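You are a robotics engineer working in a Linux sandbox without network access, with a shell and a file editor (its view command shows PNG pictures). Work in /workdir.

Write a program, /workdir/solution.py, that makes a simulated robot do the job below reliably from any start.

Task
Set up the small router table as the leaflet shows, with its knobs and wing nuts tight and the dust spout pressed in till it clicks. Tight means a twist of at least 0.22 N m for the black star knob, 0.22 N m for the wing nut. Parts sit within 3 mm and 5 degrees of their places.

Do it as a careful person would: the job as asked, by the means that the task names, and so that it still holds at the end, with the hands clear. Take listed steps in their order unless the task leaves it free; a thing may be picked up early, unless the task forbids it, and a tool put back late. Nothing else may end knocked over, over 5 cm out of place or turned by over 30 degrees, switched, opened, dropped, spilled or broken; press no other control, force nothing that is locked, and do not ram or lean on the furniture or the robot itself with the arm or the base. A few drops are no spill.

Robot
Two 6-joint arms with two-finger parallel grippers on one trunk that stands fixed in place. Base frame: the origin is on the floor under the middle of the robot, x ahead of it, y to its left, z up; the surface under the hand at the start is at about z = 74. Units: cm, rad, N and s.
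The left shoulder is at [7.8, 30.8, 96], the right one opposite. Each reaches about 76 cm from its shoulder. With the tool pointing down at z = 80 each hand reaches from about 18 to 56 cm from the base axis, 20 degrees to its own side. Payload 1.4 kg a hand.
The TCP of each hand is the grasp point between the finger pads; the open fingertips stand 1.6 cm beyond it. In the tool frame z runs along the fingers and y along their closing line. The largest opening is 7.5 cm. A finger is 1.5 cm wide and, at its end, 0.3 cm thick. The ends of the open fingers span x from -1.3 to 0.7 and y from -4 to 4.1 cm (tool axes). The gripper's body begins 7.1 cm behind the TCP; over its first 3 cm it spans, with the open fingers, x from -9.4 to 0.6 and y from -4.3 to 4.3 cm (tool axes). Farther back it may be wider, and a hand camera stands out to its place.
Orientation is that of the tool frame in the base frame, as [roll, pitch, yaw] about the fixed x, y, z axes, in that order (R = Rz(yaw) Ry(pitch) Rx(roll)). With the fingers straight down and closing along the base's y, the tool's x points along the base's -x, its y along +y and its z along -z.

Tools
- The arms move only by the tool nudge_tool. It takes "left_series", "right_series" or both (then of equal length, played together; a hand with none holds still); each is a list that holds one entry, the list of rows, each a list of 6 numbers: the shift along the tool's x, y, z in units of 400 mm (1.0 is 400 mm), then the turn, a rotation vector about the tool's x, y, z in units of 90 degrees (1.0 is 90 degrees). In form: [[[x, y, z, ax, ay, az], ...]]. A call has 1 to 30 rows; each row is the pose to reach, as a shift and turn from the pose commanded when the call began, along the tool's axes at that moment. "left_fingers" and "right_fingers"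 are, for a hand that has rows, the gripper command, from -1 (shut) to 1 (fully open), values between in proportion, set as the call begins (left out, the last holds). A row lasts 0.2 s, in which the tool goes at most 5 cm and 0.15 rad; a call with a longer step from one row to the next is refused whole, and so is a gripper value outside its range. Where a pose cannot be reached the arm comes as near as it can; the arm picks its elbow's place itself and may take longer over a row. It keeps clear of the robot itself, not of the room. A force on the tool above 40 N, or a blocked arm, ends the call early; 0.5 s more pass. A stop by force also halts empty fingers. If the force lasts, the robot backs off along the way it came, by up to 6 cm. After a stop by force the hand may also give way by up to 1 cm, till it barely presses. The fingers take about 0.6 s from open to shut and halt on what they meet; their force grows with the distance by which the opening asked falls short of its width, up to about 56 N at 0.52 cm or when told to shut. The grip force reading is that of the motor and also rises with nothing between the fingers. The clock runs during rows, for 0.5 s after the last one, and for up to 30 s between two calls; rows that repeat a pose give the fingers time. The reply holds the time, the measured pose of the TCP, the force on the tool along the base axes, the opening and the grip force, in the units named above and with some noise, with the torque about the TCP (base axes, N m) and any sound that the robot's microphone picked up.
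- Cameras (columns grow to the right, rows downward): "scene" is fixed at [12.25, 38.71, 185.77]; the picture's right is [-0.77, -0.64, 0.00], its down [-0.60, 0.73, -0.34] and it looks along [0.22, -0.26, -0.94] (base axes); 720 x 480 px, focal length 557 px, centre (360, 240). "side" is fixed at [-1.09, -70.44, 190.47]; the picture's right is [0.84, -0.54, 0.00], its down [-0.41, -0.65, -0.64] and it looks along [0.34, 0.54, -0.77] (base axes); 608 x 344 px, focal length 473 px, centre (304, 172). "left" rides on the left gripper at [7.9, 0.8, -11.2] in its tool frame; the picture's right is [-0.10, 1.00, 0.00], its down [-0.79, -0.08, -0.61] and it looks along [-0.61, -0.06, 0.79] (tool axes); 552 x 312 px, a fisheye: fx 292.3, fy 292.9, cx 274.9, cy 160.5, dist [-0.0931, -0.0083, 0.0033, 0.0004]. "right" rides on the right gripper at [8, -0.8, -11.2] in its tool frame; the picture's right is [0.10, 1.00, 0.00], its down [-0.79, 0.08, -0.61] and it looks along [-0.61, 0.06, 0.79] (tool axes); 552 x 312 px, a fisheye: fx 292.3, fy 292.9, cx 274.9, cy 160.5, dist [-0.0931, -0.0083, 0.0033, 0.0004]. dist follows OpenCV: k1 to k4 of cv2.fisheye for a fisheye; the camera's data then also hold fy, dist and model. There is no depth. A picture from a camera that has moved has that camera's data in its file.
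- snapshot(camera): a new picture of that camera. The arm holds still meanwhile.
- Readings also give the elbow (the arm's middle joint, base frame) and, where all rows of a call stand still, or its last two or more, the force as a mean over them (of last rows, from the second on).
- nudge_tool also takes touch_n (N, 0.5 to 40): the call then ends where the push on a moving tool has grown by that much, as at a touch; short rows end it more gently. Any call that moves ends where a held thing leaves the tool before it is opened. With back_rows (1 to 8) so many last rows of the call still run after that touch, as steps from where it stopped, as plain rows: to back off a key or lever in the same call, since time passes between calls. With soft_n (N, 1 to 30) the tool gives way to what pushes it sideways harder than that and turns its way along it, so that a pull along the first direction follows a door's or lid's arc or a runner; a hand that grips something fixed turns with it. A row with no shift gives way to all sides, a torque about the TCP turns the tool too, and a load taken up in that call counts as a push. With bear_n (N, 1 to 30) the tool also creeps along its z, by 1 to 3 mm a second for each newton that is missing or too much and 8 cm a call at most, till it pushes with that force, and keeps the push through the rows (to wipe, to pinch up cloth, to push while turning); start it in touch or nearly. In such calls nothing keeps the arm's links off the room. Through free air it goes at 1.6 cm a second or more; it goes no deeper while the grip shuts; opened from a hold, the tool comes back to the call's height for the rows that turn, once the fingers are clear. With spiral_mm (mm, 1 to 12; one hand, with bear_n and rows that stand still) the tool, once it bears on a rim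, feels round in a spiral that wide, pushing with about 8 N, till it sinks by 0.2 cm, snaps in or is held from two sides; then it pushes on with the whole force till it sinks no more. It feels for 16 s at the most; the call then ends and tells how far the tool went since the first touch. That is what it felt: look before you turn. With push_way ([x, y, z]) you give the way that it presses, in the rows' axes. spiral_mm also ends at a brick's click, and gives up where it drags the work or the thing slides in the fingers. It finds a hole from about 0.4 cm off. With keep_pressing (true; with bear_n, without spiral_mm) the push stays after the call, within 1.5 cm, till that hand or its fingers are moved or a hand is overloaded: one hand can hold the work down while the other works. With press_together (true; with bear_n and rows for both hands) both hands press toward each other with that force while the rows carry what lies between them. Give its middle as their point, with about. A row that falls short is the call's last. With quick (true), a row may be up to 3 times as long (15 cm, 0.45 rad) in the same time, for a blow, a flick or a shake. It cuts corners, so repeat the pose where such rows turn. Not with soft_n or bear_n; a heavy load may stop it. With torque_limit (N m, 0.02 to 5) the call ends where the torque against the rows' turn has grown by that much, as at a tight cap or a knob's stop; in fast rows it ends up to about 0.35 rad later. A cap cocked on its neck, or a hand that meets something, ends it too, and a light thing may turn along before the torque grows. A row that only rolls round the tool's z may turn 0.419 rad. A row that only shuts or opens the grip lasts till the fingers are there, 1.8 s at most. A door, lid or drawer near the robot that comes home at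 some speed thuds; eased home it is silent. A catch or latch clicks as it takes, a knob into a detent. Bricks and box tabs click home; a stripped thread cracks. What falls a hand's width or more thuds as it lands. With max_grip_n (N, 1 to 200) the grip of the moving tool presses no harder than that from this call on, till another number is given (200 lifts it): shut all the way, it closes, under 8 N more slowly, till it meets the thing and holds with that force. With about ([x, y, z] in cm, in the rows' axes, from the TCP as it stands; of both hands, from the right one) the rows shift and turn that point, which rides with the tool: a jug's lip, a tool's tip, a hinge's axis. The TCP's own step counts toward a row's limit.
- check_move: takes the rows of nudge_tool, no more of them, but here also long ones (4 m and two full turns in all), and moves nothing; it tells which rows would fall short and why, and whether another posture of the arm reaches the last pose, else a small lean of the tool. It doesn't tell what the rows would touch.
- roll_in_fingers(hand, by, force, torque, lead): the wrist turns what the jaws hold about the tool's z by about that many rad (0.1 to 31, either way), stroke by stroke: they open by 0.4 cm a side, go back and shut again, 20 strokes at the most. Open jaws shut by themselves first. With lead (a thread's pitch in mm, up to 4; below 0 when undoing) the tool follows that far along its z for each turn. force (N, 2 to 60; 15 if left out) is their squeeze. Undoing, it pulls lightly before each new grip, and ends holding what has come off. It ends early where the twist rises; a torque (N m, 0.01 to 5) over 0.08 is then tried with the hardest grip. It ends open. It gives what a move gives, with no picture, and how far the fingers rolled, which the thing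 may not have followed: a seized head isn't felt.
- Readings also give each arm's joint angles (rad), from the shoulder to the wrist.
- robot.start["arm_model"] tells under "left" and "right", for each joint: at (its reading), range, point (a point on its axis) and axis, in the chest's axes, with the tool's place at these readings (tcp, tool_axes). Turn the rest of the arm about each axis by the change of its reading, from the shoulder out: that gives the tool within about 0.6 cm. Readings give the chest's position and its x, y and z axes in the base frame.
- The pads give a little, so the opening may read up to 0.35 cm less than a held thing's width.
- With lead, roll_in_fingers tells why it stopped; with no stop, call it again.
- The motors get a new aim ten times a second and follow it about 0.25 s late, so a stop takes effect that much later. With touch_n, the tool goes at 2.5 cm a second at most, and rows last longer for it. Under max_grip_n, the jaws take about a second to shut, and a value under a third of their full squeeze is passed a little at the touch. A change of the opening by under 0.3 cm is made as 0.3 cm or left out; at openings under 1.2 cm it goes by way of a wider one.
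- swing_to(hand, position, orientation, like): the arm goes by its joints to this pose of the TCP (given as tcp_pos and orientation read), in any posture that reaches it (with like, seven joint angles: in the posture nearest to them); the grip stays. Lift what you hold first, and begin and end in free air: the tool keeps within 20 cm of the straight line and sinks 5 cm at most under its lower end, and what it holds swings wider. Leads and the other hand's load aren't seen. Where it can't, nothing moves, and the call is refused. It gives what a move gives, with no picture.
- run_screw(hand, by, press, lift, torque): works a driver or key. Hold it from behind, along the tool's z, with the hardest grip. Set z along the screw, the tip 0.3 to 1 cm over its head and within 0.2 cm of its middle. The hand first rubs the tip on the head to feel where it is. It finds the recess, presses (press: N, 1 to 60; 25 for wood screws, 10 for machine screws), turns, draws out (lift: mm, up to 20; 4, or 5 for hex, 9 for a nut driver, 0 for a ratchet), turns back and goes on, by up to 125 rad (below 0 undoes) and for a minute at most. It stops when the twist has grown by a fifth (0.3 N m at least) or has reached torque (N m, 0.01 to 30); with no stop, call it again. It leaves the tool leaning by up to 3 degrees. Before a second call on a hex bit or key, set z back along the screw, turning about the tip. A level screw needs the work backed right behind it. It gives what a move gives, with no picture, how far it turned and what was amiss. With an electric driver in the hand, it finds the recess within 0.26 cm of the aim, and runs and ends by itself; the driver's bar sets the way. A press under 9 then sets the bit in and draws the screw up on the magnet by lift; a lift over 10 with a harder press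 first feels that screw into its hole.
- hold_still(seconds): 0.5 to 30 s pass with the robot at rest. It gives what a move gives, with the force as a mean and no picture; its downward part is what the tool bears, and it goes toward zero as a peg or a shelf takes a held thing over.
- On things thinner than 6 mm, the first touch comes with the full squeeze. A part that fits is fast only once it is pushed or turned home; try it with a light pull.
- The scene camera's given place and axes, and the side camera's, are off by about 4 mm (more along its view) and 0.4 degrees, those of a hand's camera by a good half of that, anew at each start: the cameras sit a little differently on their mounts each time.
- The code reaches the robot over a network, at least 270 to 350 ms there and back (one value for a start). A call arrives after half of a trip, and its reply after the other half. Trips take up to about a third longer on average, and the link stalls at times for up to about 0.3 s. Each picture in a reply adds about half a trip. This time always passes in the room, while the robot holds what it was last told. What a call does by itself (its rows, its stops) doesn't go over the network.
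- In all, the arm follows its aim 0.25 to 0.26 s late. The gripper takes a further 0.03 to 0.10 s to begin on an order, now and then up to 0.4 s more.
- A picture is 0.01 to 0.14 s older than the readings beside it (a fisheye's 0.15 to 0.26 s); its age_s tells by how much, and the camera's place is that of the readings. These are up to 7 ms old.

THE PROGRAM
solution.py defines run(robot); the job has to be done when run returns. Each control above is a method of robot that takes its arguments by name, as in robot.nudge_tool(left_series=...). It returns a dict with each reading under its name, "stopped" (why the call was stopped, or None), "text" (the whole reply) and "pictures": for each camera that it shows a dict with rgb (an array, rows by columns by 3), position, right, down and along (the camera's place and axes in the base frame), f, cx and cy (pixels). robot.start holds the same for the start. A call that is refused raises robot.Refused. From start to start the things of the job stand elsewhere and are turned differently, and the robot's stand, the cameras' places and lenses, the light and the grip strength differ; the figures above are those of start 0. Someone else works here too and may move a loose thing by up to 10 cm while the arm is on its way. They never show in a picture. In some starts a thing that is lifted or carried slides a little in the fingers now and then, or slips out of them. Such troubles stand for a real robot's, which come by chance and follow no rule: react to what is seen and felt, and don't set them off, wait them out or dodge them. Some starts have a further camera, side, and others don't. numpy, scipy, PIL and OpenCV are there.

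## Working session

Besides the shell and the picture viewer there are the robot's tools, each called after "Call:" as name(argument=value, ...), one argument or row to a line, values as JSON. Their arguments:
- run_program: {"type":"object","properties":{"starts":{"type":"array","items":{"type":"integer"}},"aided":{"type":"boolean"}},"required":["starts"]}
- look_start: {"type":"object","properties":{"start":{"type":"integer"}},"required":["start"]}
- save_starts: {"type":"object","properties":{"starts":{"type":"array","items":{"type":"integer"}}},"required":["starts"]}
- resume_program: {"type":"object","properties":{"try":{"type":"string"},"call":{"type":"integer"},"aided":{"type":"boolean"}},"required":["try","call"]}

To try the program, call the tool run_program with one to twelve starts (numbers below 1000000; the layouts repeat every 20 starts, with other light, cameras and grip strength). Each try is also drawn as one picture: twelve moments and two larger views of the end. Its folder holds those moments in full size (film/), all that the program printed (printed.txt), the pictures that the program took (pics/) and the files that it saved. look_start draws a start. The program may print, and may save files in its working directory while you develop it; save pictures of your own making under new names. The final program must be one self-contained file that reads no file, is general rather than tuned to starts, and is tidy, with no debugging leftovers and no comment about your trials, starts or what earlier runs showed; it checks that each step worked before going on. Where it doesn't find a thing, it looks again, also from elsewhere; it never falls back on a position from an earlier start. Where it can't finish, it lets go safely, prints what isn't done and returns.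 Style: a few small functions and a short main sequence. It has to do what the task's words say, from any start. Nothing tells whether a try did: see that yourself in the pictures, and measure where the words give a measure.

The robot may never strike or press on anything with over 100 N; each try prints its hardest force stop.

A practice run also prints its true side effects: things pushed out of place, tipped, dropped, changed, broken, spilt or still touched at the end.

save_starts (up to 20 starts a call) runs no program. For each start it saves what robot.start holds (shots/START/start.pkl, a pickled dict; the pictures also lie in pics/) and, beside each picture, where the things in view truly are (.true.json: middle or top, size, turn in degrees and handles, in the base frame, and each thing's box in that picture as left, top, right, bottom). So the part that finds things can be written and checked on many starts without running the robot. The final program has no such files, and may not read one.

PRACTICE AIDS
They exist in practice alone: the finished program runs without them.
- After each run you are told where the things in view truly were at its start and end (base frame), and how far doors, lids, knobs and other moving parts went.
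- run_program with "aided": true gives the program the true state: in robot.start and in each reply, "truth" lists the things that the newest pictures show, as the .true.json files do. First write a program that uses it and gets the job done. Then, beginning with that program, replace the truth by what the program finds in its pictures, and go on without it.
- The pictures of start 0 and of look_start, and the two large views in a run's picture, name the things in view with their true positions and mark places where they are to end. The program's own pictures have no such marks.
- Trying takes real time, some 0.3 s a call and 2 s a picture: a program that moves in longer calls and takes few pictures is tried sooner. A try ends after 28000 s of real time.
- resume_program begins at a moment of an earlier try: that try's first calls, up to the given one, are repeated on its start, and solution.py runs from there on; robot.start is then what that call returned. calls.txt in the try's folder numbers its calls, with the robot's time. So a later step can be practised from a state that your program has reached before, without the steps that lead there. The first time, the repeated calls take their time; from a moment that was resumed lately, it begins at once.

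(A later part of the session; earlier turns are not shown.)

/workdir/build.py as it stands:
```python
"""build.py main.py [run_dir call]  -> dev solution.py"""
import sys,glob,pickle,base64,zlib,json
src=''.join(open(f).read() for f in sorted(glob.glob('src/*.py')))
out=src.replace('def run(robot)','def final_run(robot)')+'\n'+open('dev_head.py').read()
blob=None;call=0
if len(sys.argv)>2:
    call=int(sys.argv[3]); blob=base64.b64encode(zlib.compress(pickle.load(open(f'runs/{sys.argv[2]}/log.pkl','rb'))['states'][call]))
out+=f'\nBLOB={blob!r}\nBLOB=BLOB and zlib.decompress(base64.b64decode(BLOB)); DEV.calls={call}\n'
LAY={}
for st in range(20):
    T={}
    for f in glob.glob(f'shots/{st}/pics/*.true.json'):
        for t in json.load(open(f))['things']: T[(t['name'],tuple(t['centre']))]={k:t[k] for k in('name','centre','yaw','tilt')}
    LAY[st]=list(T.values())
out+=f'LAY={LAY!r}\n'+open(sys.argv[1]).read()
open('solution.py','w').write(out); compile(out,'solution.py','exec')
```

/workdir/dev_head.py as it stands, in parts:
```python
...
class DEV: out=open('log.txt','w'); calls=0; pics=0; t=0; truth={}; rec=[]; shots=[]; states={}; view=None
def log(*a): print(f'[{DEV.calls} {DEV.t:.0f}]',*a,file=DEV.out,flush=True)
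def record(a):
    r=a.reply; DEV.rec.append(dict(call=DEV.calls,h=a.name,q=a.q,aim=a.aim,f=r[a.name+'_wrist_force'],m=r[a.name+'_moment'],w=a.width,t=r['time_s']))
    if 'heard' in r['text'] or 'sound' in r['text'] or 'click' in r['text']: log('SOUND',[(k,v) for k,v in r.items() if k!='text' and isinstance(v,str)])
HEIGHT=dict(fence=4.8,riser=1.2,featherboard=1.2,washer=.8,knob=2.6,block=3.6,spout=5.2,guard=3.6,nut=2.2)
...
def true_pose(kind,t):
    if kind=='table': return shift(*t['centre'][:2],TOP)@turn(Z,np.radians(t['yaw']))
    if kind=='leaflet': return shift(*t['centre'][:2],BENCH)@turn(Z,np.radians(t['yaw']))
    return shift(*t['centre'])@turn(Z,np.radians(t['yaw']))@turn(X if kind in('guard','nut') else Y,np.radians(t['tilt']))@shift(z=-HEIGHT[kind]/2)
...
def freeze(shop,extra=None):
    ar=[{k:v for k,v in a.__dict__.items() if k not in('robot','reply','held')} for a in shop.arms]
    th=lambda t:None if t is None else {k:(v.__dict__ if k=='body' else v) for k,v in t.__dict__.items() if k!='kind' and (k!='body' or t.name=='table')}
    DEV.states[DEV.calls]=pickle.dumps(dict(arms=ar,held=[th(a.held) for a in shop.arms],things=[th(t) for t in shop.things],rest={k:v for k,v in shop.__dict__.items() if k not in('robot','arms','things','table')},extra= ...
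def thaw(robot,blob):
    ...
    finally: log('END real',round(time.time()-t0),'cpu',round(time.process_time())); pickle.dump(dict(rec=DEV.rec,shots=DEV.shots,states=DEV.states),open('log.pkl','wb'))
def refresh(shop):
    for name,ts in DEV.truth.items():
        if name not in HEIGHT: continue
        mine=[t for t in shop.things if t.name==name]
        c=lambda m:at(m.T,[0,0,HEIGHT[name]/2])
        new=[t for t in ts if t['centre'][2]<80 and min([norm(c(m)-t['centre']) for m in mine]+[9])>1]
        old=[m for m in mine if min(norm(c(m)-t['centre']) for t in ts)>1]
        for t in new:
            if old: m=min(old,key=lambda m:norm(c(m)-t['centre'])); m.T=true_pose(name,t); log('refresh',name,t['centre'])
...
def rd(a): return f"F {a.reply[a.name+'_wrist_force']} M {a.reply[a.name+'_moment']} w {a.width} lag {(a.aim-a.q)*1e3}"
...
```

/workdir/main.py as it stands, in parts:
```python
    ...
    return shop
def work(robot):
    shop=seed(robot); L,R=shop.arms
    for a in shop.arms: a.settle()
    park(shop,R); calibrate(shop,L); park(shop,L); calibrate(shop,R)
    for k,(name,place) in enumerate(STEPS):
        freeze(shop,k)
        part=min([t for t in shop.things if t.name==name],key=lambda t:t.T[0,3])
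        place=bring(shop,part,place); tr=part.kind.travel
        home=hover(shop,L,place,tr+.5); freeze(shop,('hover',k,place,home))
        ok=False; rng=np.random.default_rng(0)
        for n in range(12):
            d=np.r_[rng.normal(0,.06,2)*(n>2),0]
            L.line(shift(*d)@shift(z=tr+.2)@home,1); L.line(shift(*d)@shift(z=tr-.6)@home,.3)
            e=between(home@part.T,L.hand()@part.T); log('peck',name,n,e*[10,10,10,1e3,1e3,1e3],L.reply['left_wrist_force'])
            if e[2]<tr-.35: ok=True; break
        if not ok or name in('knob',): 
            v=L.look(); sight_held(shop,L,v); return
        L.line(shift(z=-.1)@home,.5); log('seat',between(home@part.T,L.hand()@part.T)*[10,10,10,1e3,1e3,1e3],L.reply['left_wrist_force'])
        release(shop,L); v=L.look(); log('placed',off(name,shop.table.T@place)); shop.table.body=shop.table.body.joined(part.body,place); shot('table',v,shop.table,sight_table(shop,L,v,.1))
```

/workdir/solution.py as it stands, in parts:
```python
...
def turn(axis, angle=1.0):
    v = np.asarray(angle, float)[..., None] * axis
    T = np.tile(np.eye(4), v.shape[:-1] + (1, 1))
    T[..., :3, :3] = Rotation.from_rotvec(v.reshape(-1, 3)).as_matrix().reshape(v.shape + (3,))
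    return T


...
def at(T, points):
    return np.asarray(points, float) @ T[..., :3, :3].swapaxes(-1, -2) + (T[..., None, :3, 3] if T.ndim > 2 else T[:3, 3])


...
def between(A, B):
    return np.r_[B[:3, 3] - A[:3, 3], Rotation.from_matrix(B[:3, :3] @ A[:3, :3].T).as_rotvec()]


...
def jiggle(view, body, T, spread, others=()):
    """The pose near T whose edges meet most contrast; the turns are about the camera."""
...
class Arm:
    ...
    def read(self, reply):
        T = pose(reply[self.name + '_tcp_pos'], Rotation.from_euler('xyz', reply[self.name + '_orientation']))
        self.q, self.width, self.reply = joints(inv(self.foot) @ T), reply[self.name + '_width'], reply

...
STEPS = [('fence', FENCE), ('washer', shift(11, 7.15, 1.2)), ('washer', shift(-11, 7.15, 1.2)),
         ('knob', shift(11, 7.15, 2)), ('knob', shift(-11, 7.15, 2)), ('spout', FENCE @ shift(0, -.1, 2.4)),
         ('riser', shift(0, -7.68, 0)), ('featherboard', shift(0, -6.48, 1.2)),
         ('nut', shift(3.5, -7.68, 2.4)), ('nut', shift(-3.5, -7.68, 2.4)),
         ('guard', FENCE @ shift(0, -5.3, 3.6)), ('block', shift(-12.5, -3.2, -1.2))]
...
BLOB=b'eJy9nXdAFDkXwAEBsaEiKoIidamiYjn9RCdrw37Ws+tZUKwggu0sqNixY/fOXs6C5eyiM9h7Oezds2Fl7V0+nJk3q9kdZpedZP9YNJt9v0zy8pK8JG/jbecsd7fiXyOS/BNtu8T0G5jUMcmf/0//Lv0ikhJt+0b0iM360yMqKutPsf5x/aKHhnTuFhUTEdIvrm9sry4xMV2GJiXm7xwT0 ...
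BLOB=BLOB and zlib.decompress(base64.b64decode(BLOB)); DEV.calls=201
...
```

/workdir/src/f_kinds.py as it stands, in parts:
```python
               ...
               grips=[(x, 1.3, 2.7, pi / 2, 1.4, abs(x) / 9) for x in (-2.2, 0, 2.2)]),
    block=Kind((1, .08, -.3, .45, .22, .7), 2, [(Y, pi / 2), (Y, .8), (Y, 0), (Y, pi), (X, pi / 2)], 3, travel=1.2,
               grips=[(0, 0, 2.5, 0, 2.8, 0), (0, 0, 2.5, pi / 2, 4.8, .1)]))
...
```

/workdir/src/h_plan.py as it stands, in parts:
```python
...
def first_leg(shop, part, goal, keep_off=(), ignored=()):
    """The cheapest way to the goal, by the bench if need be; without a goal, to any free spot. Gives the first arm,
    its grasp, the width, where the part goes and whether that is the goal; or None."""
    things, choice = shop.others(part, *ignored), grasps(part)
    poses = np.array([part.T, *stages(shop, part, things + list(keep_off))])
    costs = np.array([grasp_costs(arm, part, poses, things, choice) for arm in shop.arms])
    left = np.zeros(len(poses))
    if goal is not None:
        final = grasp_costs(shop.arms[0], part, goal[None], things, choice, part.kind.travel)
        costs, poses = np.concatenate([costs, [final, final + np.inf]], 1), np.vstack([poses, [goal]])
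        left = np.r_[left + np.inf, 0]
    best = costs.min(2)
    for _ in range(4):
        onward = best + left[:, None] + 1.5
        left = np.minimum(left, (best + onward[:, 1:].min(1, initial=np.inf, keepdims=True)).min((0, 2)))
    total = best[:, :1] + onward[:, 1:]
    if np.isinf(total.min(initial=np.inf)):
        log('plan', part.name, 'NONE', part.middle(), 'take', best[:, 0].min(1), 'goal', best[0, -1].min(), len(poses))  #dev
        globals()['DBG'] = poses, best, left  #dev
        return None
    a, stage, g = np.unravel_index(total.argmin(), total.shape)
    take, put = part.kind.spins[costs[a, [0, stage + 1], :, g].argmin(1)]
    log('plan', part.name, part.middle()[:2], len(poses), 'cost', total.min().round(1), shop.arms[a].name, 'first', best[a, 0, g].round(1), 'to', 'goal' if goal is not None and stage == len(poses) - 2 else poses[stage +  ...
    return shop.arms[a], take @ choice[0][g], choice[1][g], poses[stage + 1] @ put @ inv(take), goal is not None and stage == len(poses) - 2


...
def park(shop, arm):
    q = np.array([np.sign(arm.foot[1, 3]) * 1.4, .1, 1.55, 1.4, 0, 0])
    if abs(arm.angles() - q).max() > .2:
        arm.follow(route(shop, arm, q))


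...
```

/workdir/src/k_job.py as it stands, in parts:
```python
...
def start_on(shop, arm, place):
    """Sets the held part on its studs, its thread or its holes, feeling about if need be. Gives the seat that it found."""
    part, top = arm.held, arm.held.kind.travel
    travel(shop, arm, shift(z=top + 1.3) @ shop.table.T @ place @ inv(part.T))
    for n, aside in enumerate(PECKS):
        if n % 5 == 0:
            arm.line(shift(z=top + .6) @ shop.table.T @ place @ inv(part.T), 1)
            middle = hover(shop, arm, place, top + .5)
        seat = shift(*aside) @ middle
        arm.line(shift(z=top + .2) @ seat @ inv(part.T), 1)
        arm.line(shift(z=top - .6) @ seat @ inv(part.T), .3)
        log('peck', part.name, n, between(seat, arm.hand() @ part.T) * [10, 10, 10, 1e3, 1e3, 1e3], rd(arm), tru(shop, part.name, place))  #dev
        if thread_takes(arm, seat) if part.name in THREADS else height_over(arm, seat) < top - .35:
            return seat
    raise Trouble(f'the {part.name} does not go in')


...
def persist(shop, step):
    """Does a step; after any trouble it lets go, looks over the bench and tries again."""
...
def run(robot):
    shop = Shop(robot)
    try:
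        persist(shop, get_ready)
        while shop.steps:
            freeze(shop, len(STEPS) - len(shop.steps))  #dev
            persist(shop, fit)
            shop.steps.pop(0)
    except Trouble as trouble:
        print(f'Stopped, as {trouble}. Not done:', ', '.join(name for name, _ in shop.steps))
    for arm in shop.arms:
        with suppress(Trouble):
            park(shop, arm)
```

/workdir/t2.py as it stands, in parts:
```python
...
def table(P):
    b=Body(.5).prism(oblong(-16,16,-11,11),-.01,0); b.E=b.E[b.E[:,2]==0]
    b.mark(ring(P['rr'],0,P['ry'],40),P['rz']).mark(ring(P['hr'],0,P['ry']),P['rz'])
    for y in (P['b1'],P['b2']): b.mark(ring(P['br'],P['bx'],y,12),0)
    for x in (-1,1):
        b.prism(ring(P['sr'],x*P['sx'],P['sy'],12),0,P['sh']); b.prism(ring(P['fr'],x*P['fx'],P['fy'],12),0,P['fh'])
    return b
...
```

View /workdir/start0/pics/000_scene.png

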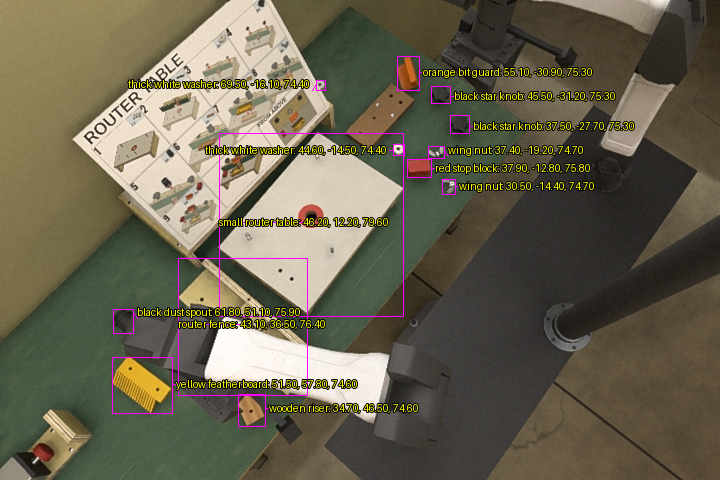

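```bash
cd /workdir && sed -i 's/\[(Y, pi \/ 2), (Y, .8), (Y, 0), (Y, pi), (X, pi \/ 2)\], 3/[(Y, 0), (Y, pi \/ 2), (Y, .8), (Y, pi), (X, pi \/ 2)], 3/' src/f_kinds.py && grep -n "block=Kind" src/f_kinds.py && (OMP_NUM_THREADS=1 python3 dry.py 0 1 2 3 4 5 6 7 8 9 > /tmp/d1.txt 2>&1 &  OMP_NUM_THREADS=1 timeout 560 python3 dry.py 10 11 12 13 14 15 16 17 18 19 > /tmp/d2.txt 2>&1; wait; cat /tmp/d1.txt /tmp/d2.txt)
```

```text
35:    block=Kind((1, .08, -.3, .45, .22, .7), 2, [(Y, 0), (Y, pi / 2), (Y, .8), (Y, pi), (X, pi / 2)], 3, travel=1.2,
0 fencl2 HAUL[-8.  6.]y-4e1 washl3 washr4 washl2 knobr3 knobl2 knobr3 knobl2 spoul4 spoul2 risel2 featl2 nutl6 nutl4 nutl2 nutr5 nutl2 guarr5 guarl3 blocr3 blocl2 50s
1 fencl2 washl2 washl4 washl2 knobl2 knobr3 knobl2 spoul8 spour4 spoul2 risel2 featl2 nutr6 nutl4 nutl2 nutr6 nutl4 nutl2 guarl3 blocl2 43s
2 fencl2 washl2 wash! wash! wash! wash! DRAG washl3 knobl2 knobl2 spoul5 spoul2 risel2 featl3 featl2 nutl6 nutl4 nutl2 nutr4 nutl2 guarr5 guarl3 blocl2 44s
3 fencl2 HAUL[-5.  9.]y-8e-1 washl2 washl3 knobl2 knobr3 knobl2 spoul6 spoul4 spoul2 risel2 featl4 featl2 nutl6 nutr4 nutl2 nutr4 nutl2 guarr5 guarl3 blocr3 blocl2 44s
4 fencl2 HAUL[-9.  8.]y-4e0['washer'] washl2 HAUL[-9.  8.]y-4e0 washl2 washr4 washl2 knobl2 knobr3 knobl2 spoul4 spoul2 risel2 featl2 nutr6 nutl2 nutr6 nutl4 nutl2 guarr5 guarl3 blocr3 blocl2 44s
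5 fencl2 HAUL[-4.  7.]y-6e-1['nut'] nutl2 HAUL[-4.  7.]y-6e-1 washl3 washl3 knobl2 knobr3 knobl2 spoul8 spoul4 spoul2 risel2 featl2 nutl4 nutl2 nut! nut! nut! DRAG nut! nut! nut! DRAG nut! nut! nut! DRAG nut! nut! nut! DRAG nut! nut! nut! DRAG nut! nut! nut! DRAG nut! nut! nut! DRAG nut! nut! nut! DRAG nut! nut! nut! DRAG nut! nut! nut! DRAG nut! nut! nut! DRAG nut! nut! nut! DRAG TROUBLE the nut did not get where it should 78s
6 fencl2 washl3 washr4 washl2 HAUL[-8.  3.]y-1e1 knobl2 knobr3 knobl2 spou! spou! spou! spou! DRAG spoul6 spour4 spoul2 risel2 feat! feat! feat! feat! DRAG feat! feat! feat! feat! DRAG featl2 nutr4 nutl2 nut! nut! nut! TROUBLE the nut is out of reach 57s
7 fencl2 HAUL[-6.  5.]y-3e2 washl2 washl3 knobl2 knobl2 spoul4 spoul2 risel2 featl3 nutl6 nutr4 nutl2 nutr4 nutl2 guarl3 blocr4 blocl2 40s
8 fencl2 HAUL[-4.  7.]y1e0 wash! wash! wash! wash! DRAG washr4 washl2 washr4 washl2 knobl2 knobl2 spoul5 spoul2 risel4 feat! feat! feat! feat! DRAG feat! feat! feat! feat! DRAG feat! feat! feat! feat! DRAG featl2 nutr6 nutl4 nutl2 nut! nut! nut! DRAG nutr6 nutr4 nutl2 guarl5 blocr3 blocl2 58s
9 fencl2 HAUL[-3.  3.]y-2e6 washl2 washl2 knobl2 knobr3 knobl2 spoul4 spoul2 risel2 featl2 nutr6 nutl2 nut! nut! nut! DRAG nutr7 nutl4 nutl2 guarl3 blocl3 42s
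10 fencl2 HAUL[-8.  0.]y-6e1 washl3 washl2 knobl2 knobr3 knobl2 spou! spou! spou! spou! DRAG spoul7 spour4 spoul2 risel2 feat! feat! feat! feat! DRAG featl4 featl2 nutr4 nutl2 nut! nut! nut! DRAG nutr7 nutl4 nutl2 guarr5 guarl3 blocr3 blocl2 77s
11 fencl2 washl2 washl3 knobl2 knobr3 knobl2 spou! spou! spou! spou! DRAG spou! spou! spou! spou! DRAG spoul7 spoul4 spoul2 risel2 feat! feat! feat! feat! DRAG feat! feat! feat! feat! DRAG featl2 nutr4 nutl2 nutr4 nutl2 guarl3 blocl4 blocl2 66s
12 fencl2 washl2 washl2 knobl2 knobl2 spoul7 spoul4 spoul2 risel2 featl2 nutl5 nutl2 nut! nut! nut! DRAG nutl7 nutr4 nutl2 guarl3 blocr3 blocl2 45s
13 fenc! fenc! fencl9 feat! DRAG feat! DRAG feat! DRAG feat! DRAG feat! DRAG feat! DRAG feat! DRAG feat! DRAG feat! DRAG feat! DRAG feat! DRAG feat! DRAG TROUBLE the featherboard did not get where it should 7s
14 fencl2 HAUL[-5.  3.]y-8e2 washr4 washl2 washr4 washl2 knobl2 knobl2 spou! spou! spou! spou! DRAG spoul7 spour4 spoul2 risel3 featl3 nutl4 nutl2 nutr4 nutl2 guarr6 guarl3 blocl2 55s
15 fencl3 HAUL[-6.  0.]y-4e3 washl2 washr4 washl2 knobr3 knobl2 knobr3 knobl2 spou! spou! spou! spou! DRAG spoul6 spoul4 spoul2 risel2 feat! feat! feat! feat! DRAG featl4 featl2 nutr6 nutr4 nutl2 nutl4 nutl2 guarr5 guarl3 blocr4 blocl2 61s
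16 fencl2 HAUL[-2.  6.]y2e6 washl2 washl2 knobl2 knobr3 knobl2 spoul6 spoul4 spoul2 risel4 featl2 nutl6 nutl4 nutl2 nutr7 nutl4 nutl2 guarl3 blocr4 blocl2 47s
17 fencl3 HAUL[-9.  8.]y-4e-2['washer'] washr2 HAUL[-9.  8.]y-4e-2 HAUL[0. 4.]y4e-2 washl2 washr4 washl2 knobl2 LIMIT LIMIT knobr3 knobl2 spoul6 spour4 spoul2 risel2 feat! feat! feat! feat! DRAG featl4 featl2 nutr5 nutl2 nutr6 nutr4 nutl2 guarr5 guarl3 blocr4 blocl2 53s
18 fencl2 washl2 washl2 knobl2 knobl2 spoul6 spoul4 spoul2 risel2 featl4 featl2 nutl6 nutr4 nutl2 nutl4 nutl2 guarl5 blocr4 blocl2 49s
19 fencl9 fencl4 HAUL[-6.  2.]y1e2['riser'] risel2 HAUL[-6.  2.]y1e2 washl3 wash! wash! wash! wash! DRAG washr4 washl2 knobl2 knobl3 LIMIT spoul4 spoul2 risel2 featl2 nutl6 nutl4 nutl2 nut! nut! nut! DRAG nut! nut! nut! DRAG nut! nut! nut! DRAG nut! nutr7 blocr2 nutr7 nutl4 nutl2 guarr6 guarl3 blocl2 62s
```

```bash
cd /workdir && python3 - <<'E'
s=open('dev_head.py').read()
i=s.index('def refresh(shop)')
s=s[:i]+'''def rd(a): return f"F {a.reply[a.name+'_wrist_force']} M {a.reply[a.name+'_moment']} w {a.width} lag {((a.aim-a.q)*1e3).round()}"
def tru(shop,name,place,look=False):
    """true offset of the part from its place, table frame, mm"""
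    if not DEV.truth: return ''
    if look: shop.robot.snapshot(camera='left')
    if 'table' not in DEV.truth or name not in DEV.truth: return 'unseen'
    T=true_pose('table',DEV.truth['table'][0]); T=min(T@turn(Z,[0,pi]),key=lambda T:norm(between(T,shop.table.T)[3:]))
    c=at(T@place,[0,0,HEIGHT[name]/2]); t=min(DEV.truth[name],key=lambda t:norm(c-t['centre']))
    return f"TRUE {(t['centre']-c)*10} tilt {t['tilt']} yaw {(t['yaw']-np.degrees(np.arctan2((T@place)[1,0],(T@place)[0,0]))+180)%360-180:.1f}"
def resume(robot):
    shop,extra=thaw(robot,BLOB)
    for a in shop.arms: a.reply=robot.start
    return shop,extra
'''
s=s.replace("if 'heard' in r['text'] or 'sound' in r['text'] or 'click' in r['text']: log('SOUND',[(k,v) for k,v in r.items() if k!='text' and isinstance(v,str)])",
 "extra={k:v for k,v in r.items() if k not in('text','truth','pictures','time_s') and not k.startswith(('left_','right_','chest')) and v}\n    if extra: log('EXTRA',extra)")
open('dev_head.py','w').write(s)
open('main.py','w').write('''def work(robot):
    if BLOB is None: return final_run(robot)
    shop,extra=resume(robot)
    try:
        while shop.steps:
            freeze(shop, len(STEPS) - len(shop.steps))
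            persist(shop, fit)
            shop.steps.pop(0)
    except Trouble as trouble: log('GAVE UP',trouble)
    for arm in shop.arms: park(shop,arm)
''')
s=open('build.py').read()
i=s.index('LAY={}'); j=s.index("open('solution.py'")
s=s[:i]+"out+=open(sys.argv[1]).read()\n"+s[j:]
open('build.py','w').write(s)
s=open('src/h_plan.py').read()
s=s.replace("        globals()['DBG'] = poses, best, left  #dev\n","")
open('src/h_plan.py','w').write(s)
s=open('src/k_job.py').read()
s=s.replace("rd(arm), tru(shop, part.name, place))  #dev\n        if thread","rd(arm), tru(shop, part.name, place, True))  #dev\n        if thread")
s=s.replace("        print(f'Stopped, as {trouble}","        log('GAVE UP', trouble)  #dev\n        print(f'Stopped, as {trouble}")
open('src/k_job.py','w').write(s)
E
python3 build.py main.py; sed -n 1,12p dev_head.py | cut -c1-200; cat runs/020_start1/calls.txt | tail -3
```

```text
import pickle,traceback,base64,zlib,time
np.set_printoptions(precision=2,suppress=True,linewidth=200)
class DEV: out=open('log.txt','w'); calls=0; pics=0; t=0; truth={}; rec=[]; shots=[]; states={}; view=None
def log(*a): print(f'[{DEV.calls} {DEV.t:.0f}]',*a,file=DEV.out,flush=True)
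def record(a):
    r=a.reply; DEV.rec.append(dict(call=DEV.calls,h=a.name,q=a.q,aim=a.aim,f=r[a.name+'_wrist_force'],m=r[a.name+'_moment'],w=a.width,t=r['time_s']))
    extra={k:v for k,v in r.items() if k not in('text','truth','pictures','time_s') and not k.startswith(('left_','right_','chest')) and v}
    if extra: log('EXTRA',extra)
HEIGHT=dict(fence=4.8,riser=1.2,featherboard=1.2,washer=.8,knob=2.6,block=3.6,spout=5.2,guard=3.6,nut=2.2)
def things(tr):
    T={}
    for t in (tr['things'] if isinstance(tr,dict) else tr): T.setdefault(t['name'].split()[-1],[]).append(t)
242 513.6 s snapshot
243 515.0 s nudge_tool
244 515.3 s snapshot
```

Call:
run_program(
  starts=[0,1,7,18],
  aided=true,
)

```text
start 0: the program ran to its end; ended at 36 s after 9 calls; force stops 0; side effects: none; picture: runs/021_start0/film.png
truly, at the start (base frame, cm): small router table middle [46.2, 12.2, 79.6], turned -87.0 degrees; router fence middle [43.1, 36.5, 76.4], turned 0.0 degrees; orange bit guard middle [55.1, -30.9, 75.3], turned 141.0 degrees; red stop block middle [37.9, -12.8, 75.8], turned -45.0 degrees; wooden riser middle [34.7, 46.5, 74.6], turned -21.0 degrees; yellow featherboard middle [51.5, 57.8, 74.6], turned 5.0 degrees; thick white washer middle [44.6, -14.5, 74.4], turned -84.0 degrees; thick white washer middle [69.5, -16.1, 74.4], turned -118.0 degrees; black dust spout middle [61.8, 51.1, 75.9], turned 178.0 degrees; black star knob middle [37.5, -27.7, 75.3], turned 117.0 degrees; wing nut middle [37.4, -19.2, 74.7], turned 59.0 degrees; black star knob middle [45.5, -31.2, 75.3], turned -180.0 degrees; wing nut middle [30.5, -14.4, 74.7], turned 149.0 degrees
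truly, at the end (base frame, cm): small router table middle [46.2, 12.2, 79.6], turned -87.0 degrees; router fence middle [43.1, 36.5, 76.4], turned 0.0 degrees; orange bit guard middle [55.1, -30.9, 75.3], turned 141.0 degrees; red stop block middle [37.9, -12.8, 75.8], turned -45.0 degrees; wooden riser middle [34.7, 46.5, 74.6], turned -21.0 degrees; yellow featherboard middle [51.5, 57.8, 74.6], turned 5.0 degrees; thick white washer middle [44.6, -14.5, 74.4], turned -84.0 degrees; thick white washer middle [69.5, -16.1, 74.4], turned -118.0 degrees; black dust spout middle [61.8, 51.1, 75.9], turned 178.0 degrees; black star knob middle [37.5, -27.7, 75.3], turned 117.0 degrees; wing nut middle [37.4, -19.2, 74.7], turned 59.0 degrees; black star knob middle [45.5, -31.2, 75.3], turned -180.0 degrees; wing nut middle [30.5, -14.4, 74.7], turned 149.0 degrees; router table leaflet middle [69.3, 12.0, 96.3], turned -90.0 degrees

start 1: the program ran to its end; ended at 35 s after 9 calls; force stops 0; side effects: none; picture: runs/021_start1/film.png
truly, at the start (base frame, cm): small router table middle [40.1, 22.8, 79.6], turned -84.0 degrees; router fence middle [48.1, 49.9, 76.4], turned -4.0 degrees; orange bit guard middle [37.5, -5.2, 75.3], turned 0.0 degrees; red stop block middle [36.1, -15.1, 75.8], turned 18.0 degrees; wooden riser middle [34.2, 70.8, 74.6], turned 80.0 degrees; yellow featherboard middle [44.9, 60.7, 74.6], turned 8.0 degrees; thick white washer middle [56.2, 4.7, 74.4], turned -142.0 degrees; thick white washer middle [27.7, -11.3, 74.4], turned -96.0 degrees; black dust spout middle [58.4, 73.0, 75.9], turned -10.0 degrees; black star knob middle [42.7, -19.2, 75.3], turned -57.0 degrees; wing nut middle [44.9, -5.2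, 74.7], turned 139.0 degrees; black star knob middle [30.8, -23.3, 75.3], turned -96.0 degrees; wing nut middle [64.8, -8.5, 74.7], turned 108.0 degrees; router table leaflet middle [69.3, 22.0, 96.3], turned -90.0 degrees
truly, at the end (base frame, cm): small router table middle [40.1, 22.8, 79.6], turned -84.0 degrees; router fence middle [48.1, 49.9, 76.4], turned -4.0 degrees; orange bit guard middle [37.5, -5.2, 75.3], turned 0.0 degrees; red stop block middle [36.1, -15.1, 75.8], turned 18.0 degrees; wooden riser middle [34.2, 70.8, 74.6], turned 80.0 degrees; yellow featherboard middle [44.9, 60.7, 74.6], turned 8.0 degrees; thick white washer middle [56.2, 4.7, 74.4], turned -142.0 degrees; thick white washer middle [27.7, -11.3, 74.4], turned -96.0 degrees; black dust spout middle [58.4, 73.0, 75.9], turned -10.0 degrees; black star knob middle [42.7, -19.2, 75.3], turned -57.0 degrees; wing nut middle [44.9, -5.2, 74.7], turned 139.0 degrees; black star knob middle [30.8, -23.3, 75.3], turned -96.0 degrees; wing nut middle [64.8, -8.5, 74.7], turned 108.0 degrees; router table leaflet middle [69.3, 22.0, 96.3], turned -90.0 degrees

start 7: the program ran to its end; ended at 36 s after 9 calls; force stops 0; side effects: none; picture: runs/021_start7/film.png
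truly, at the start (base frame, cm): small router table middle [49.9, 24.1, 79.6], turned -87.0 degrees; router fence middle [49.1, 47.2, 76.4], turned -1.0 degrees; orange bit guard middle [39.8, -21.1, 75.3], turned -126.0 degrees; red stop block middle [63.9, -21.1, 75.8], turned -20.0 degrees; wooden riser middle [40.9, 68.2, 74.6], turned 80.0 degrees; yellow featherboard middle [52.5, 62.7, 74.6], turned -110.0 degrees; thick white washer middle [50.7, -8.1, 74.4], turned -106.0 degrees; thick white washer middle [34.2, 5.9, 74.4], turned 132.0 degrees; black dust spout middle [62.6, 60.6, 75.9], turned 179.0 degrees; black star knob middle [44.5, -5.6, 75.3], turned -49.0 degrees; wing nut middle [36.1, -3.7, 74.7], turned 97.0 degrees; black star knob middle [47.9, 3.0, 75.3], turned 65.0 degrees; wing nut middle [44.6, -13.4, 74.7], turned -75.0 degrees
truly, at the end (base frame, cm): small router table middle [49.9, 24.1, 79.6], turned -87.0 degrees; router fence middle [49.1, 47.2, 76.4], turned -1.0 degrees; orange bit guard middle [39.8, -21.1, 75.3], turned -126.0 degrees; red stop block middle [63.9, -21.1, 75.8], turned -20.0 degrees; wooden riser middle [40.9, 68.2, 74.6], turned 80.0 degrees; yellow featherboard middle [52.5, 62.7, 74.6], turned -110.0 degrees; thick white washer middle [50.7, -8.1, 74.4], turned -106.0 degrees; thick white washer middle [34.2, 5.9, 74.4], turned 132.0 degrees; black dust spout middle [62.6, 60.6, 75.9], turned 179.0 degrees; black star knob middle [44.5, -5.6, 75.3], turned -49.0 degrees; wing nut middle [36.1, -3.7, 74.7], turned 97.0 degrees; black star knob middle [47.9, 3.0, 75.3], turned 65.0 degrees; wing nut middle [44.6, -13.4, 74.7], turned -75.0 degrees; router table leaflet middle [74.3, 22.0, 96.3], turned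 -90.0 degrees

start 18: the program ran to its end; ended at 40 s after 9 calls; force stops 0; side effects: none; picture: runs/021_start18/film.png
truly, at the start (base frame, cm): small router table middle [39.0, 23.4, 79.6], turned -88.0 degrees; router fence middle [38.1, 46.6, 76.4], turned 3.0 degrees; orange bit guard middle [53.5, -5.8, 76.1], turned -158.0 degrees; red stop block middle [61.8, -15.3, 75.8], turned 21.0 degrees; wooden riser middle [35.5, 66.8, 74.6], turned 112.0 degrees; yellow featherboard middle [49.7, 69.8, 74.6], turned -92.0 degrees; thick white washer middle [23.1, 20.7, 74.4], turned 99.0 degrees; thick white washer middle [37.1, -12.8, 74.4], turned -142.0 degrees; black dust spout middle [50.4, 57.8, 75.9], turned 76.0 degrees; black star knob middle [25.2, 1.6, 75.3], turned -88.0 degrees; wing nut middle [24.6, -24.2, 74.7], turned -160.0 degrees; black star knob middle [28.6, -6.1, 75.3], turned -175.0 degrees; wing nut middle [37.3, -0.8, 74.7], turned 80.0 degrees; router table leaflet middle [64.3, 22.0, 96.3], turned -90.0 degrees
truly, at the end (base frame, cm): small router table middle [39.0, 23.4, 79.6], turned -88.0 degrees; router fence middle [38.1, 46.6, 76.4], turned 3.0 degrees; orange bit guard middle [53.5, -5.8, 76.1], turned -158.0 degrees; red stop block middle [61.8, -15.3, 75.8], turned 21.0 degrees; wooden riser middle [35.5, 66.8, 74.6], turned 112.0 degrees; yellow featherboard middle [49.7, 69.8, 74.6], turned -92.0 degrees; thick white washer middle [23.1, 20.7, 74.4], turned 99.0 degrees; thick white washer middle [37.1, -12.8, 74.4], turned -142.0 degrees; black dust spout middle [50.4, 57.8, 75.9], turned 76.0 degrees; black star knob middle [25.2, 1.6, 75.3], turned -88.0 degrees; wing nut middle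 [24.6, -24.2, 74.7], turned -160.0 degrees; black star knob middle [28.6, -6.1, 75.3], turned -175.0 degrees; wing nut middle [37.3, -0.8, 74.7], turned 80.0 degrees; router table leaflet middle [64.3, 22.0, 96.3], turned -90.0 degrees
```

```bash
cd /workdir && cat runs/021_start0/log.txt | cut -c1-220; tail -5 runs/021_start18/log.txt
```

```text
[2 2] route left [ 10.65  56.94 102.01] len 45.0 gap [4. 4.] 4.0
[3 7] EXTRA {"left joints allow a turn about the tool's z of": [2.094, -2.094]}
[3 7]    follow left 17 miss [-0.23  0.77  3.52 23.57  0.02 -0.41]
[3 7] route right [ 10.65 -56.96 102.01] len 72.0 gap [4. 4.] 4.0
[4 14] EXTRA {"right joints allow a turn about the tool's z of": [2.094, -2.094]}
[4 14]    follow right 25 miss [ -1.17  -7.01   8.83 -40.52   6.53   5.81]
[5 14] table seen scene 0.82097477 [ 0.  0.  0.  0.  0. -0.]
[5 14]    noted riser [35.09 46.26 74.59] 0.88 [0.88 1.  ] [ 3.94 -2.44 -0.07] tilt 0.0/0 yaw 158.5/-21.0
[5 14]    noted fence [43.44 36.2  76.38] 0.84 [0.91 0.89] [ 3.39 -3.02 -0.21] tilt 0.6/0 yaw -0.4/0.0
[5 14]    noted guard [ 55.43 -30.96  75.3 ] 0.75 [0.79 0.94] [ 3.28 -0.59  0.04] tilt 20.7/21 yaw 141.4/141.0
[5 14]    noted featherboard [51.77 57.46 74.59] 0.74 [0.85 0.82] [ 2.65 -3.43 -0.12] tilt 0.2/0 yaw 5.1/5.0
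[5 14]    noted rack [ 53.39 -18.48  74.61] 0.72 [0.87 0.76] None
[5 14]    noted block [ 38.36 -12.83  75.79] 0.7 [0.7  0.99] [ 4.63 -0.3  -0.12] tilt 0.3/0 yaw 132.2/-45.0
[5 14]    noted washer [ 45.06 -14.58  74.39] 0.69 [0.77 0.86] [ 4.64 -0.81 -0.05] tilt 0.1/0 yaw -0.1/-84.0
[5 14]    noted knob [ 37.98 -27.8   75.15] 0.6 [0.69 0.81] [ 4.85 -1.04 -0.02] tilt 0.2/0 yaw 53.2/117.0
[5 14]    noted knob [ 46.05 -31.35  75.15] 0.58 [0.69 0.77] [ 5.51 -1.47 -0.01] tilt 0.2/0 yaw -0.6/-180.0
[5 14]    noted nut [ 31.02 -14.58  74.62] 0.58 [0.64 0.86] [ 5.26 -1.65 -0.8 ] tilt 90.0/90 yaw 150.4/149.0
[5 14]    noted spout [62.03 50.76 75.9 ] 0.57 [0.7  0.72] [ 2.32 -3.38 -0.02] tilt 94.6/94 yaw -1.5/178.0
[5 14]    noted nut [ 38.07 -19.27  74.62] 0.54 [0.63 0.79] [ 6.77 -0.78 -0.83] tilt 89.9/90 yaw 49.6/59.0
[6 14] table seen side 0.80791223 [ 0.02  0.19 -0.    0.    0.    0.  ]
[6 14]    noted rack [ 53.43 -17.83  74.57] 0.74 [0.87 0.79] None
[6 14]    noted washer [ 69.77 -16.05  74.39] 0.59 [0.66 0.85] [ 2.75  0.47 -0.14] tilt 0.1/0 yaw 10.1/-118.0
[6 14] route left [40.4  14.6  92.25] len 86.0 gap [4. 4.] 4.0
[7 32] EXTRA {"left joints allow a turn about the tool's z of": [2.094, -2.094]}
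[8 36] EXTRA {"left joints allow a turn about the tool's z of": [2.094, -2.094]}
[8 36]    follow left 30 miss [  0.93  -3.47  -0.13 -24.36  -2.78 -32.62]
[9 36] Traceback (most recent call last):
  File "solution.py", line 1445, in run
    try: work(Proxy(robot))
         ~~~~^^^^^^^^^^^^^^
  File "solution.py", line 1465, in work
    if BLOB is None: return final_run(robot)
                            ~~~~~~~~~^^^^^^^
  File "solution.py", line 1384, in final_run
    persist(shop, get_ready)
    ~~~~~~~^^^^^^^^^^^^^^^^^
  File "solution.py", line 1360, in persist
    return step(shop)
  File "solution.py", line 1375, in get_ready
    calibrate(shop, arm)
    ~~~~~~~~~^^^^^^^^^^^
  File "solution.py", line 918, in calibrate
    if sum(look_at_table(shop, arm, 0, *posture) for posture in postures) < 2:
       ~~~^^^^^^^^^^^^^^^^^^^^^^^^^^^^^^^^^^^^^^^^^^^^^^^^^^^^^^^^^^^^^^^
  File "solution.py", line 918, in <genexpr>
    if sum(look_at_table(shop, arm, 0, *posture) for posture in postures) < 2:
           ~~~~~~~~~~~~~^^^^^^^^^^^^^^^^^^^^^^^^
  File "solution.py", line 912, in look_at_table
    return sight_table(shop, arm, arm.look(), doubt) is not None
           ~~~~~~~~~~~^^^^^^^^^^^^^^^^^^^^^^^^^^^^^^
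  File "solution.py", line 898, in sight_table
    for start in (table.T, None)[slant > .012 or doubt > .2:]:
                 ~~~~~~~~~~~~~~~^^^^^^^^^^^^^^^^^^^^^^^^^^^^^
TypeError: slice indices must be integers or None or have an __index__ method

[9 36] END real 45 cpu 14
    for start in (table.T, None)[slant > .012 or doubt > .2:]:
                 ~~~~~~~~~~~~~~~^^^^^^^^^^^^^^^^^^^^^^^^^^^^^
TypeError: slice indices must be integers or None or have an __index__ method

[9 39] END real 51 cpu 15
```

```bash
cd /workdir && python3 - <<'E'
s=open('src/i_see.py').read()
s=s.replace("""    for start in (table.T, None)[slant > .012 or doubt > .2:]:
        start = jiggle(view, table.body, table.T, np.r_[[.6] * 3, [max(slant, .012)] * 3], cover) if start is None else start
""","""    for search in (True,) if slant > .012 or doubt > .2 else (False, True):
        start = jiggle(view, table.body, table.T, np.r_[[.6] * 3, [max(slant, .012)] * 3], cover) if search else table.T
""")
open('src/i_see.py','w').write(s)
s=open('dev_head.py').read()
s=s.replace("not k.startswith(('left_','right_','chest'))","not k.startswith(('left_','right_','chest')) and 'allow a turn' not in k")
open('dev_head.py','w').write(s)
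E
python3 build.py main.py; python3 -m pyflakes solution.py 2>&1 | head
```

```text
python3.13: No module named pyflakes
```

Call:
run_program(
  starts=[1],
  aided=true,
)

```text
start 1: the program ran to its end; ended at 2355 s after 839 calls; force stops 0; side effects: none; picture: runs/022_start1/film.png
truly, at the start (base frame, cm): small router table middle [40.1, 22.8, 79.6], turned -84.0 degrees; router fence middle [48.1, 49.9, 76.4], turned -4.0 degrees; orange bit guard middle [37.5, -5.2, 75.3], turned 0.0 degrees; red stop block middle [36.1, -15.1, 75.8], turned 18.0 degrees; wooden riser middle [34.2, 70.8, 74.6], turned 80.0 degrees; yellow featherboard middle [44.9, 60.7, 74.6], turned 8.0 degrees; thick white washer middle [56.2, 4.7, 74.4], turned -142.0 degrees; thick white washer middle [27.7, -11.3, 74.4], turned -96.0 degrees; black dust spout middle [58.4, 73.0, 75.9], turned -10.0 degrees; black star knob middle [42.7, -19.2, 75.3], turned -57.0 degrees; wing nut middle [44.9, -5.2, 74.7], turned 139.0 degrees; black star knob middle [30.8, -23.3, 75.3], turned -96.0 degrees; wing nut middle [64.8, -8.5, 74.7], turned 108.0 degrees; router table leaflet middle [69.3, 22.0, 96.3], turned -90.0 degrees
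truly, at the end (base frame, cm): small router table middle [40.1, 22.8, 79.6], turned -84.0 degrees; router fence middle [48.1, 49.9, 76.4], turned -4.0 degrees; orange bit guard middle [37.5, -5.2, 75.3], turned 0.0 degrees; red stop block middle [36.1, -15.1, 75.8], turned 18.0 degrees; wooden riser middle [34.2, 70.8, 74.6], turned 80.0 degrees; yellow featherboard middle [44.9, 60.7, 74.6], turned 8.0 degrees; thick white washer middle [56.2, 4.7, 74.4], turned -142.0 degrees; thick white washer middle [27.7, -11.3, 74.4], turned -96.0 degrees; black dust spout middle [58.4, 73.0, 75.9], turned -10.0 degrees; black star knob middle [42.7, -19.2, 75.3], turned -57.0 degrees; wing nut middle [44.9, -5.2, 74.7], turned 139.0 degrees; black star knob middle [30.8, -23.3, 75.3], turned -96.0 degrees; wing nut middle [64.8, -8.5, 74.7], turned 108.0 degrees
Stopped, as no fence is to be found. Not done: fence, washer, washer, knob, knob, spout, riser, featherboard, nut, nut, guard, block
```

```bash
cd /workdir; grep -v "follow\|route" runs/022_start1/log.txt | cut -c1-200 | head -70; tail -3 runs/022_start1/log.txt
```

```text
[6 15] table seen scene 0.8076389 [0. 0. 0. 0. 0. 0.]
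[6 15]    noted riser [35.05 70.42 74.59] 0.81 [0.82 0.99] [ 8.49 -3.81 -0.09] tilt 0.1/0 yaw 79.6/80.0
[6 15]    noted rack [53.35 -8.54 74.61] 0.76 [0.86 0.83] None
[6 15]    noted washer [ 28.11 -11.48  74.4 ] 0.75 [0.75 1.  ] [ 4.11 -1.84 -0.02] tilt 0.0/0 yaw -0.1/-96.0
[6 15]    noted featherboard [45.59 60.2  74.59] 0.74 [0.8  0.88] [ 6.92 -4.97 -0.09] tilt 0.2/0 yaw 8.1/8.0
[6 15]    noted washer [56.54  4.29 74.4 ] 0.71 [0.73 0.95] [ 3.39 -4.14 -0.04] tilt 0.1/0 yaw -0.1/-142.0
[6 15]    noted block [ 36.46 -15.39  75.79] 0.7 [0.82 0.79] [ 3.58 -2.93 -0.12] tilt 0.1/0 yaw 18.7/18.0
[6 15]    noted guard [37.88 -5.43 75.28] 0.69 [0.72 0.94] [ 3.83 -2.33 -0.19] tilt 21.0/21 yaw -0.8/0.0
[6 15]    noted knob [ 31.2  -23.55  75.15] 0.66 [0.72 0.9 ] [ 4.03 -2.48  0.04] tilt 0.1/0 yaw 20.3/-96.0
[6 15]    noted knob [ 43.12 -19.52  75.16] 0.65 [0.7  0.89] [ 4.2  -3.16  0.09] tilt 0.1/0 yaw 7.6/-57.0
[6 15]    noted nut [65.22 -8.85 74.61] 0.62 [0.68 0.87] [ 4.37 -3.46 -0.91] tilt 90.0/90 yaw 107.0/108.0
[6 15]    noted nut [45.31 -5.48 74.62] 0.62 [0.65 0.93] [ 4.16 -2.71 -0.83] tilt 89.9/90 yaw 136.5/139.0
[6 15]    noted spout [59.17 72.48 75.9 ] 0.58 [0.68 0.78] [ 7.66 -5.21 -0.05] tilt 94.2/94 yaw 167.7/-10.0
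[6 15]    noted fence [48.86 50.1  76.37] 0.46 [0.71 0.48] [ 7.61  2.02 -0.28] tilt 0.6/0 yaw -8.2/-4.0
[7 15] table seen side 0.7794167 [-0.86  0.14  0.    0.    0.    0.01]
[7 15]    noted rack [52.96 -8.22 74.57] 0.78 [0.85 0.88] None
[9 33] table left share 0.89 sd [0.12 0.11 0.19 1.54 1.98 1.17]
[9 33] learn left 0.7 [-11.03   8.48  -4.22  30.79  21.19  26.37]
[11 38] table left share 0.84 sd [0.14 0.22 0.28 3.25 3.59 2.05]
[11 38] learn left 1.0 [ 0.31  4.05 -0.5   1.98  0.76 -1.13]
[13 40] table left share 0.88 sd [0.13 0.21 0.26 3.52 3.33 1.76]
[13 40] learn left 0.9 [-0.34  1.35 -0.3   1.2  -1.27  1.1 ]
[15 45] table left share 0.92 sd [0.14 0.11 0.17 1.37 1.61 1.19]
[15 45] learn left 1.0 [ 1.1   0.71 -0.49 -0.47  1.28  2.51]
[17 50] table left share 0.9 sd [0.12 0.14 0.24 2.05 3.03 1.19]
[17 50] learn left 0.6 [-0.8   0.36 -0.26 -1.31  1.83  2.27]
[19 52] table left share 0.89 sd [0.11 0.14 0.24 1.99 2.85 1.18]
[19 52] learn left 0.6 [ 0.36  0.2  -0.3  -2.15 -1.31  2.24]
[23 72] table right share 0.8 sd [0.12 0.2  0.2  1.65 1.95 1.65]
[23 72] learn right 0.6 [-14.42  -2.8   -2.73   1.23  41.71   1.89]
[25 76] table right share 0.88 sd [0.15 0.11 0.15 1.29 1.43 1.26]
[25 76] learn right 0.8 [ 1.93  2.39  1.5   2.84 -0.6  -2.13]
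[27 80] table right share 0.84 sd [0.16 0.13 0.14 1.39 1.37 1.46]
[27 80] learn right 0.3 [ 0.12  0.59 -0.54  0.25  0.17 -1.01]
[29 86] table right share 0.82 sd [0.13 0.19 0.21 1.63 2.2  1.66]
[29 86] learn right 0.2 [-0.04 -0.26  0.1  -0.2  -1.97 -0.52]
[31 92] table right share 0.87 sd [0.14 0.17 0.17 1.68 2.06 1.36]
[31 92] learn right 1.2 [1.69 1.47 0.57 0.26 1.08 0.87]
[33 95] table right share 0.84 sd [0.15 0.18 0.18 1.85 2.35 1.38]
[33 95] learn right 4.8 [ 3.08  0.46  0.65  2.14  0.2  -1.47]
[33 95] STATE 0
[33 95] examine fence [48.86 50.1  76.37]
[39 119] table seen scene 0.8092826 [ 0.  0.  0.  0.  0. -0.]
[39 119]    noted riser [35.05 70.42 74.59] 0.81 [0.82 0.99] [ 8.5  -3.8  -0.09] tilt 0.1/0 yaw 79.6/80.0
[39 119]    noted rack [53.34 -8.54 74.61] 0.75 [0.86 0.83] None
[39 119]    noted washer [ 28.11 -11.49  74.4 ] 0.75 [0.75 1.  ] [ 4.1  -1.85 -0.02] tilt 0.0/0 yaw -0.1/-96.0
[39 119]    noted featherboard [45.59 60.2  74.59] 0.73 [0.8  0.88] [ 6.95 -4.97 -0.09] tilt 0.2/0 yaw 8.1/8.0
[39 119]    noted guard [37.89 -5.43 75.28] 0.7 [0.72 0.96] [ 3.85 -2.29 -0.2 ] tilt 21.1/21 yaw -0.7/0.0
[39 119]    noted washer [56.54  4.28 74.4 ] 0.7 [0.73 0.93] [ 3.38 -4.16 -0.04] tilt 0.1/0 yaw -0.1/-142.0
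[39 119]    noted block [ 36.46 -15.4   75.79] 0.69 [0.82 0.78] [ 3.65 -3.01 -0.11] tilt 0.1/0 yaw 18.7/18.0
[39 119]    noted knob [ 43.11 -19.5   75.15] 0.66 [0.71 0.9 ] [ 4.14 -3.03  0.04] tilt 0.1/0 yaw 0.5/-57.0
[39 119]    noted knob [ 31.21 -23.54  75.15] 0.64 [0.71 0.85] [ 4.12 -2.39  0.03] tilt 0.1/0 yaw 20.1/-96.0
[39 119]    noted nut [45.3  -5.48 74.62] 0.62 [0.65 0.94] [ 4.15 -2.71 -0.83] tilt 89.9/90 yaw 136.5/139.0
[39 119]    noted nut [65.22 -8.85 74.61] 0.6 [0.66 0.88] [ 4.39 -3.5  -0.91] tilt 90.0/90 yaw 107.5/108.0
[39 119]    noted spout [59.16 72.47 75.9 ] 0.57 [0.68 0.76] [ 7.58 -5.28 -0.04] tilt 94.2/94 yaw 167.6/-10.0
[39 119]    noted fence [48.87 50.11 76.37] 0.45 [0.71 0.46] [ 7.67  2.08 -0.25] tilt 0.6/0 yaw -8.2/-4.0
[40 119] table seen side 0.78404576 [-0.    0.01  0.    0.    0.    0.  ]
[40 119]    noted rack [52.96 -8.22 74.57] 0.78 [0.85 0.88] None
[40 119] examine fence [48.87 50.11 76.37]
[42 134] sweep [ 32.5 -22.   75. ] ['fence']
[45 146]    noted washer [ 27.86 -11.64  74.4 ] 0.61 [0.71 0.81] [ 1.63 -3.41 -0.02] tilt 0.1/0 yaw 10.0/-96.0
[45 146]    noted knob [ 31.06 -23.64  75.18] 0.55 [0.78 0.59] [ 2.57 -3.41  0.29] tilt 0.1/0 yaw 23.9/-96.0
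[45 146]    noted block [ 36.18 -15.49  75.77] 0.51 [0.6  0.78] [ 0.82 -3.93 -0.27] tilt 0.3/0 yaw 18.9/18.0
[45 146]    noted knob [ 42.82 -19.52  75.15] 0.46 [0.66 0.56] [ 1.25 -3.23  0.05] tilt 0.2/0 yaw 0.3/-57.0
[45 146] sweep [ 45.5 -22.   75. ] ['fence']
[47 152]    noted block [ 36.32 -15.51  75.66] 0.69 [0.79 0.81] [ 2.17 -4.09 -1.38] tilt 0.6/0 yaw 17.0/18.0
[47 152]    noted knob [ 42.9  -19.67  75.16] 0.59 [0.8  0.63] [ 2.01 -4.7   0.11] tilt 0.0/0 yaw 2.8/-57.0
[47 152] sweep [ 58.5 -22.   75. ] ['fence']
[49 156]    noted rack [53.44 -8.07 74.75] 0.59 [0.79 0.65] None
[49 156] sweep [ 71.5 -22.   75. ] ['fence']
[838 2350] route left [ 10.67  56.96 102.  ] len 48.0 gap [4. 4.] 4.0
[839 2355]    follow left 17 miss [-0.18 -0.26  0.58 -0.91  1.92 -5.47]
[839 2355] END real 2774 cpu 514
```

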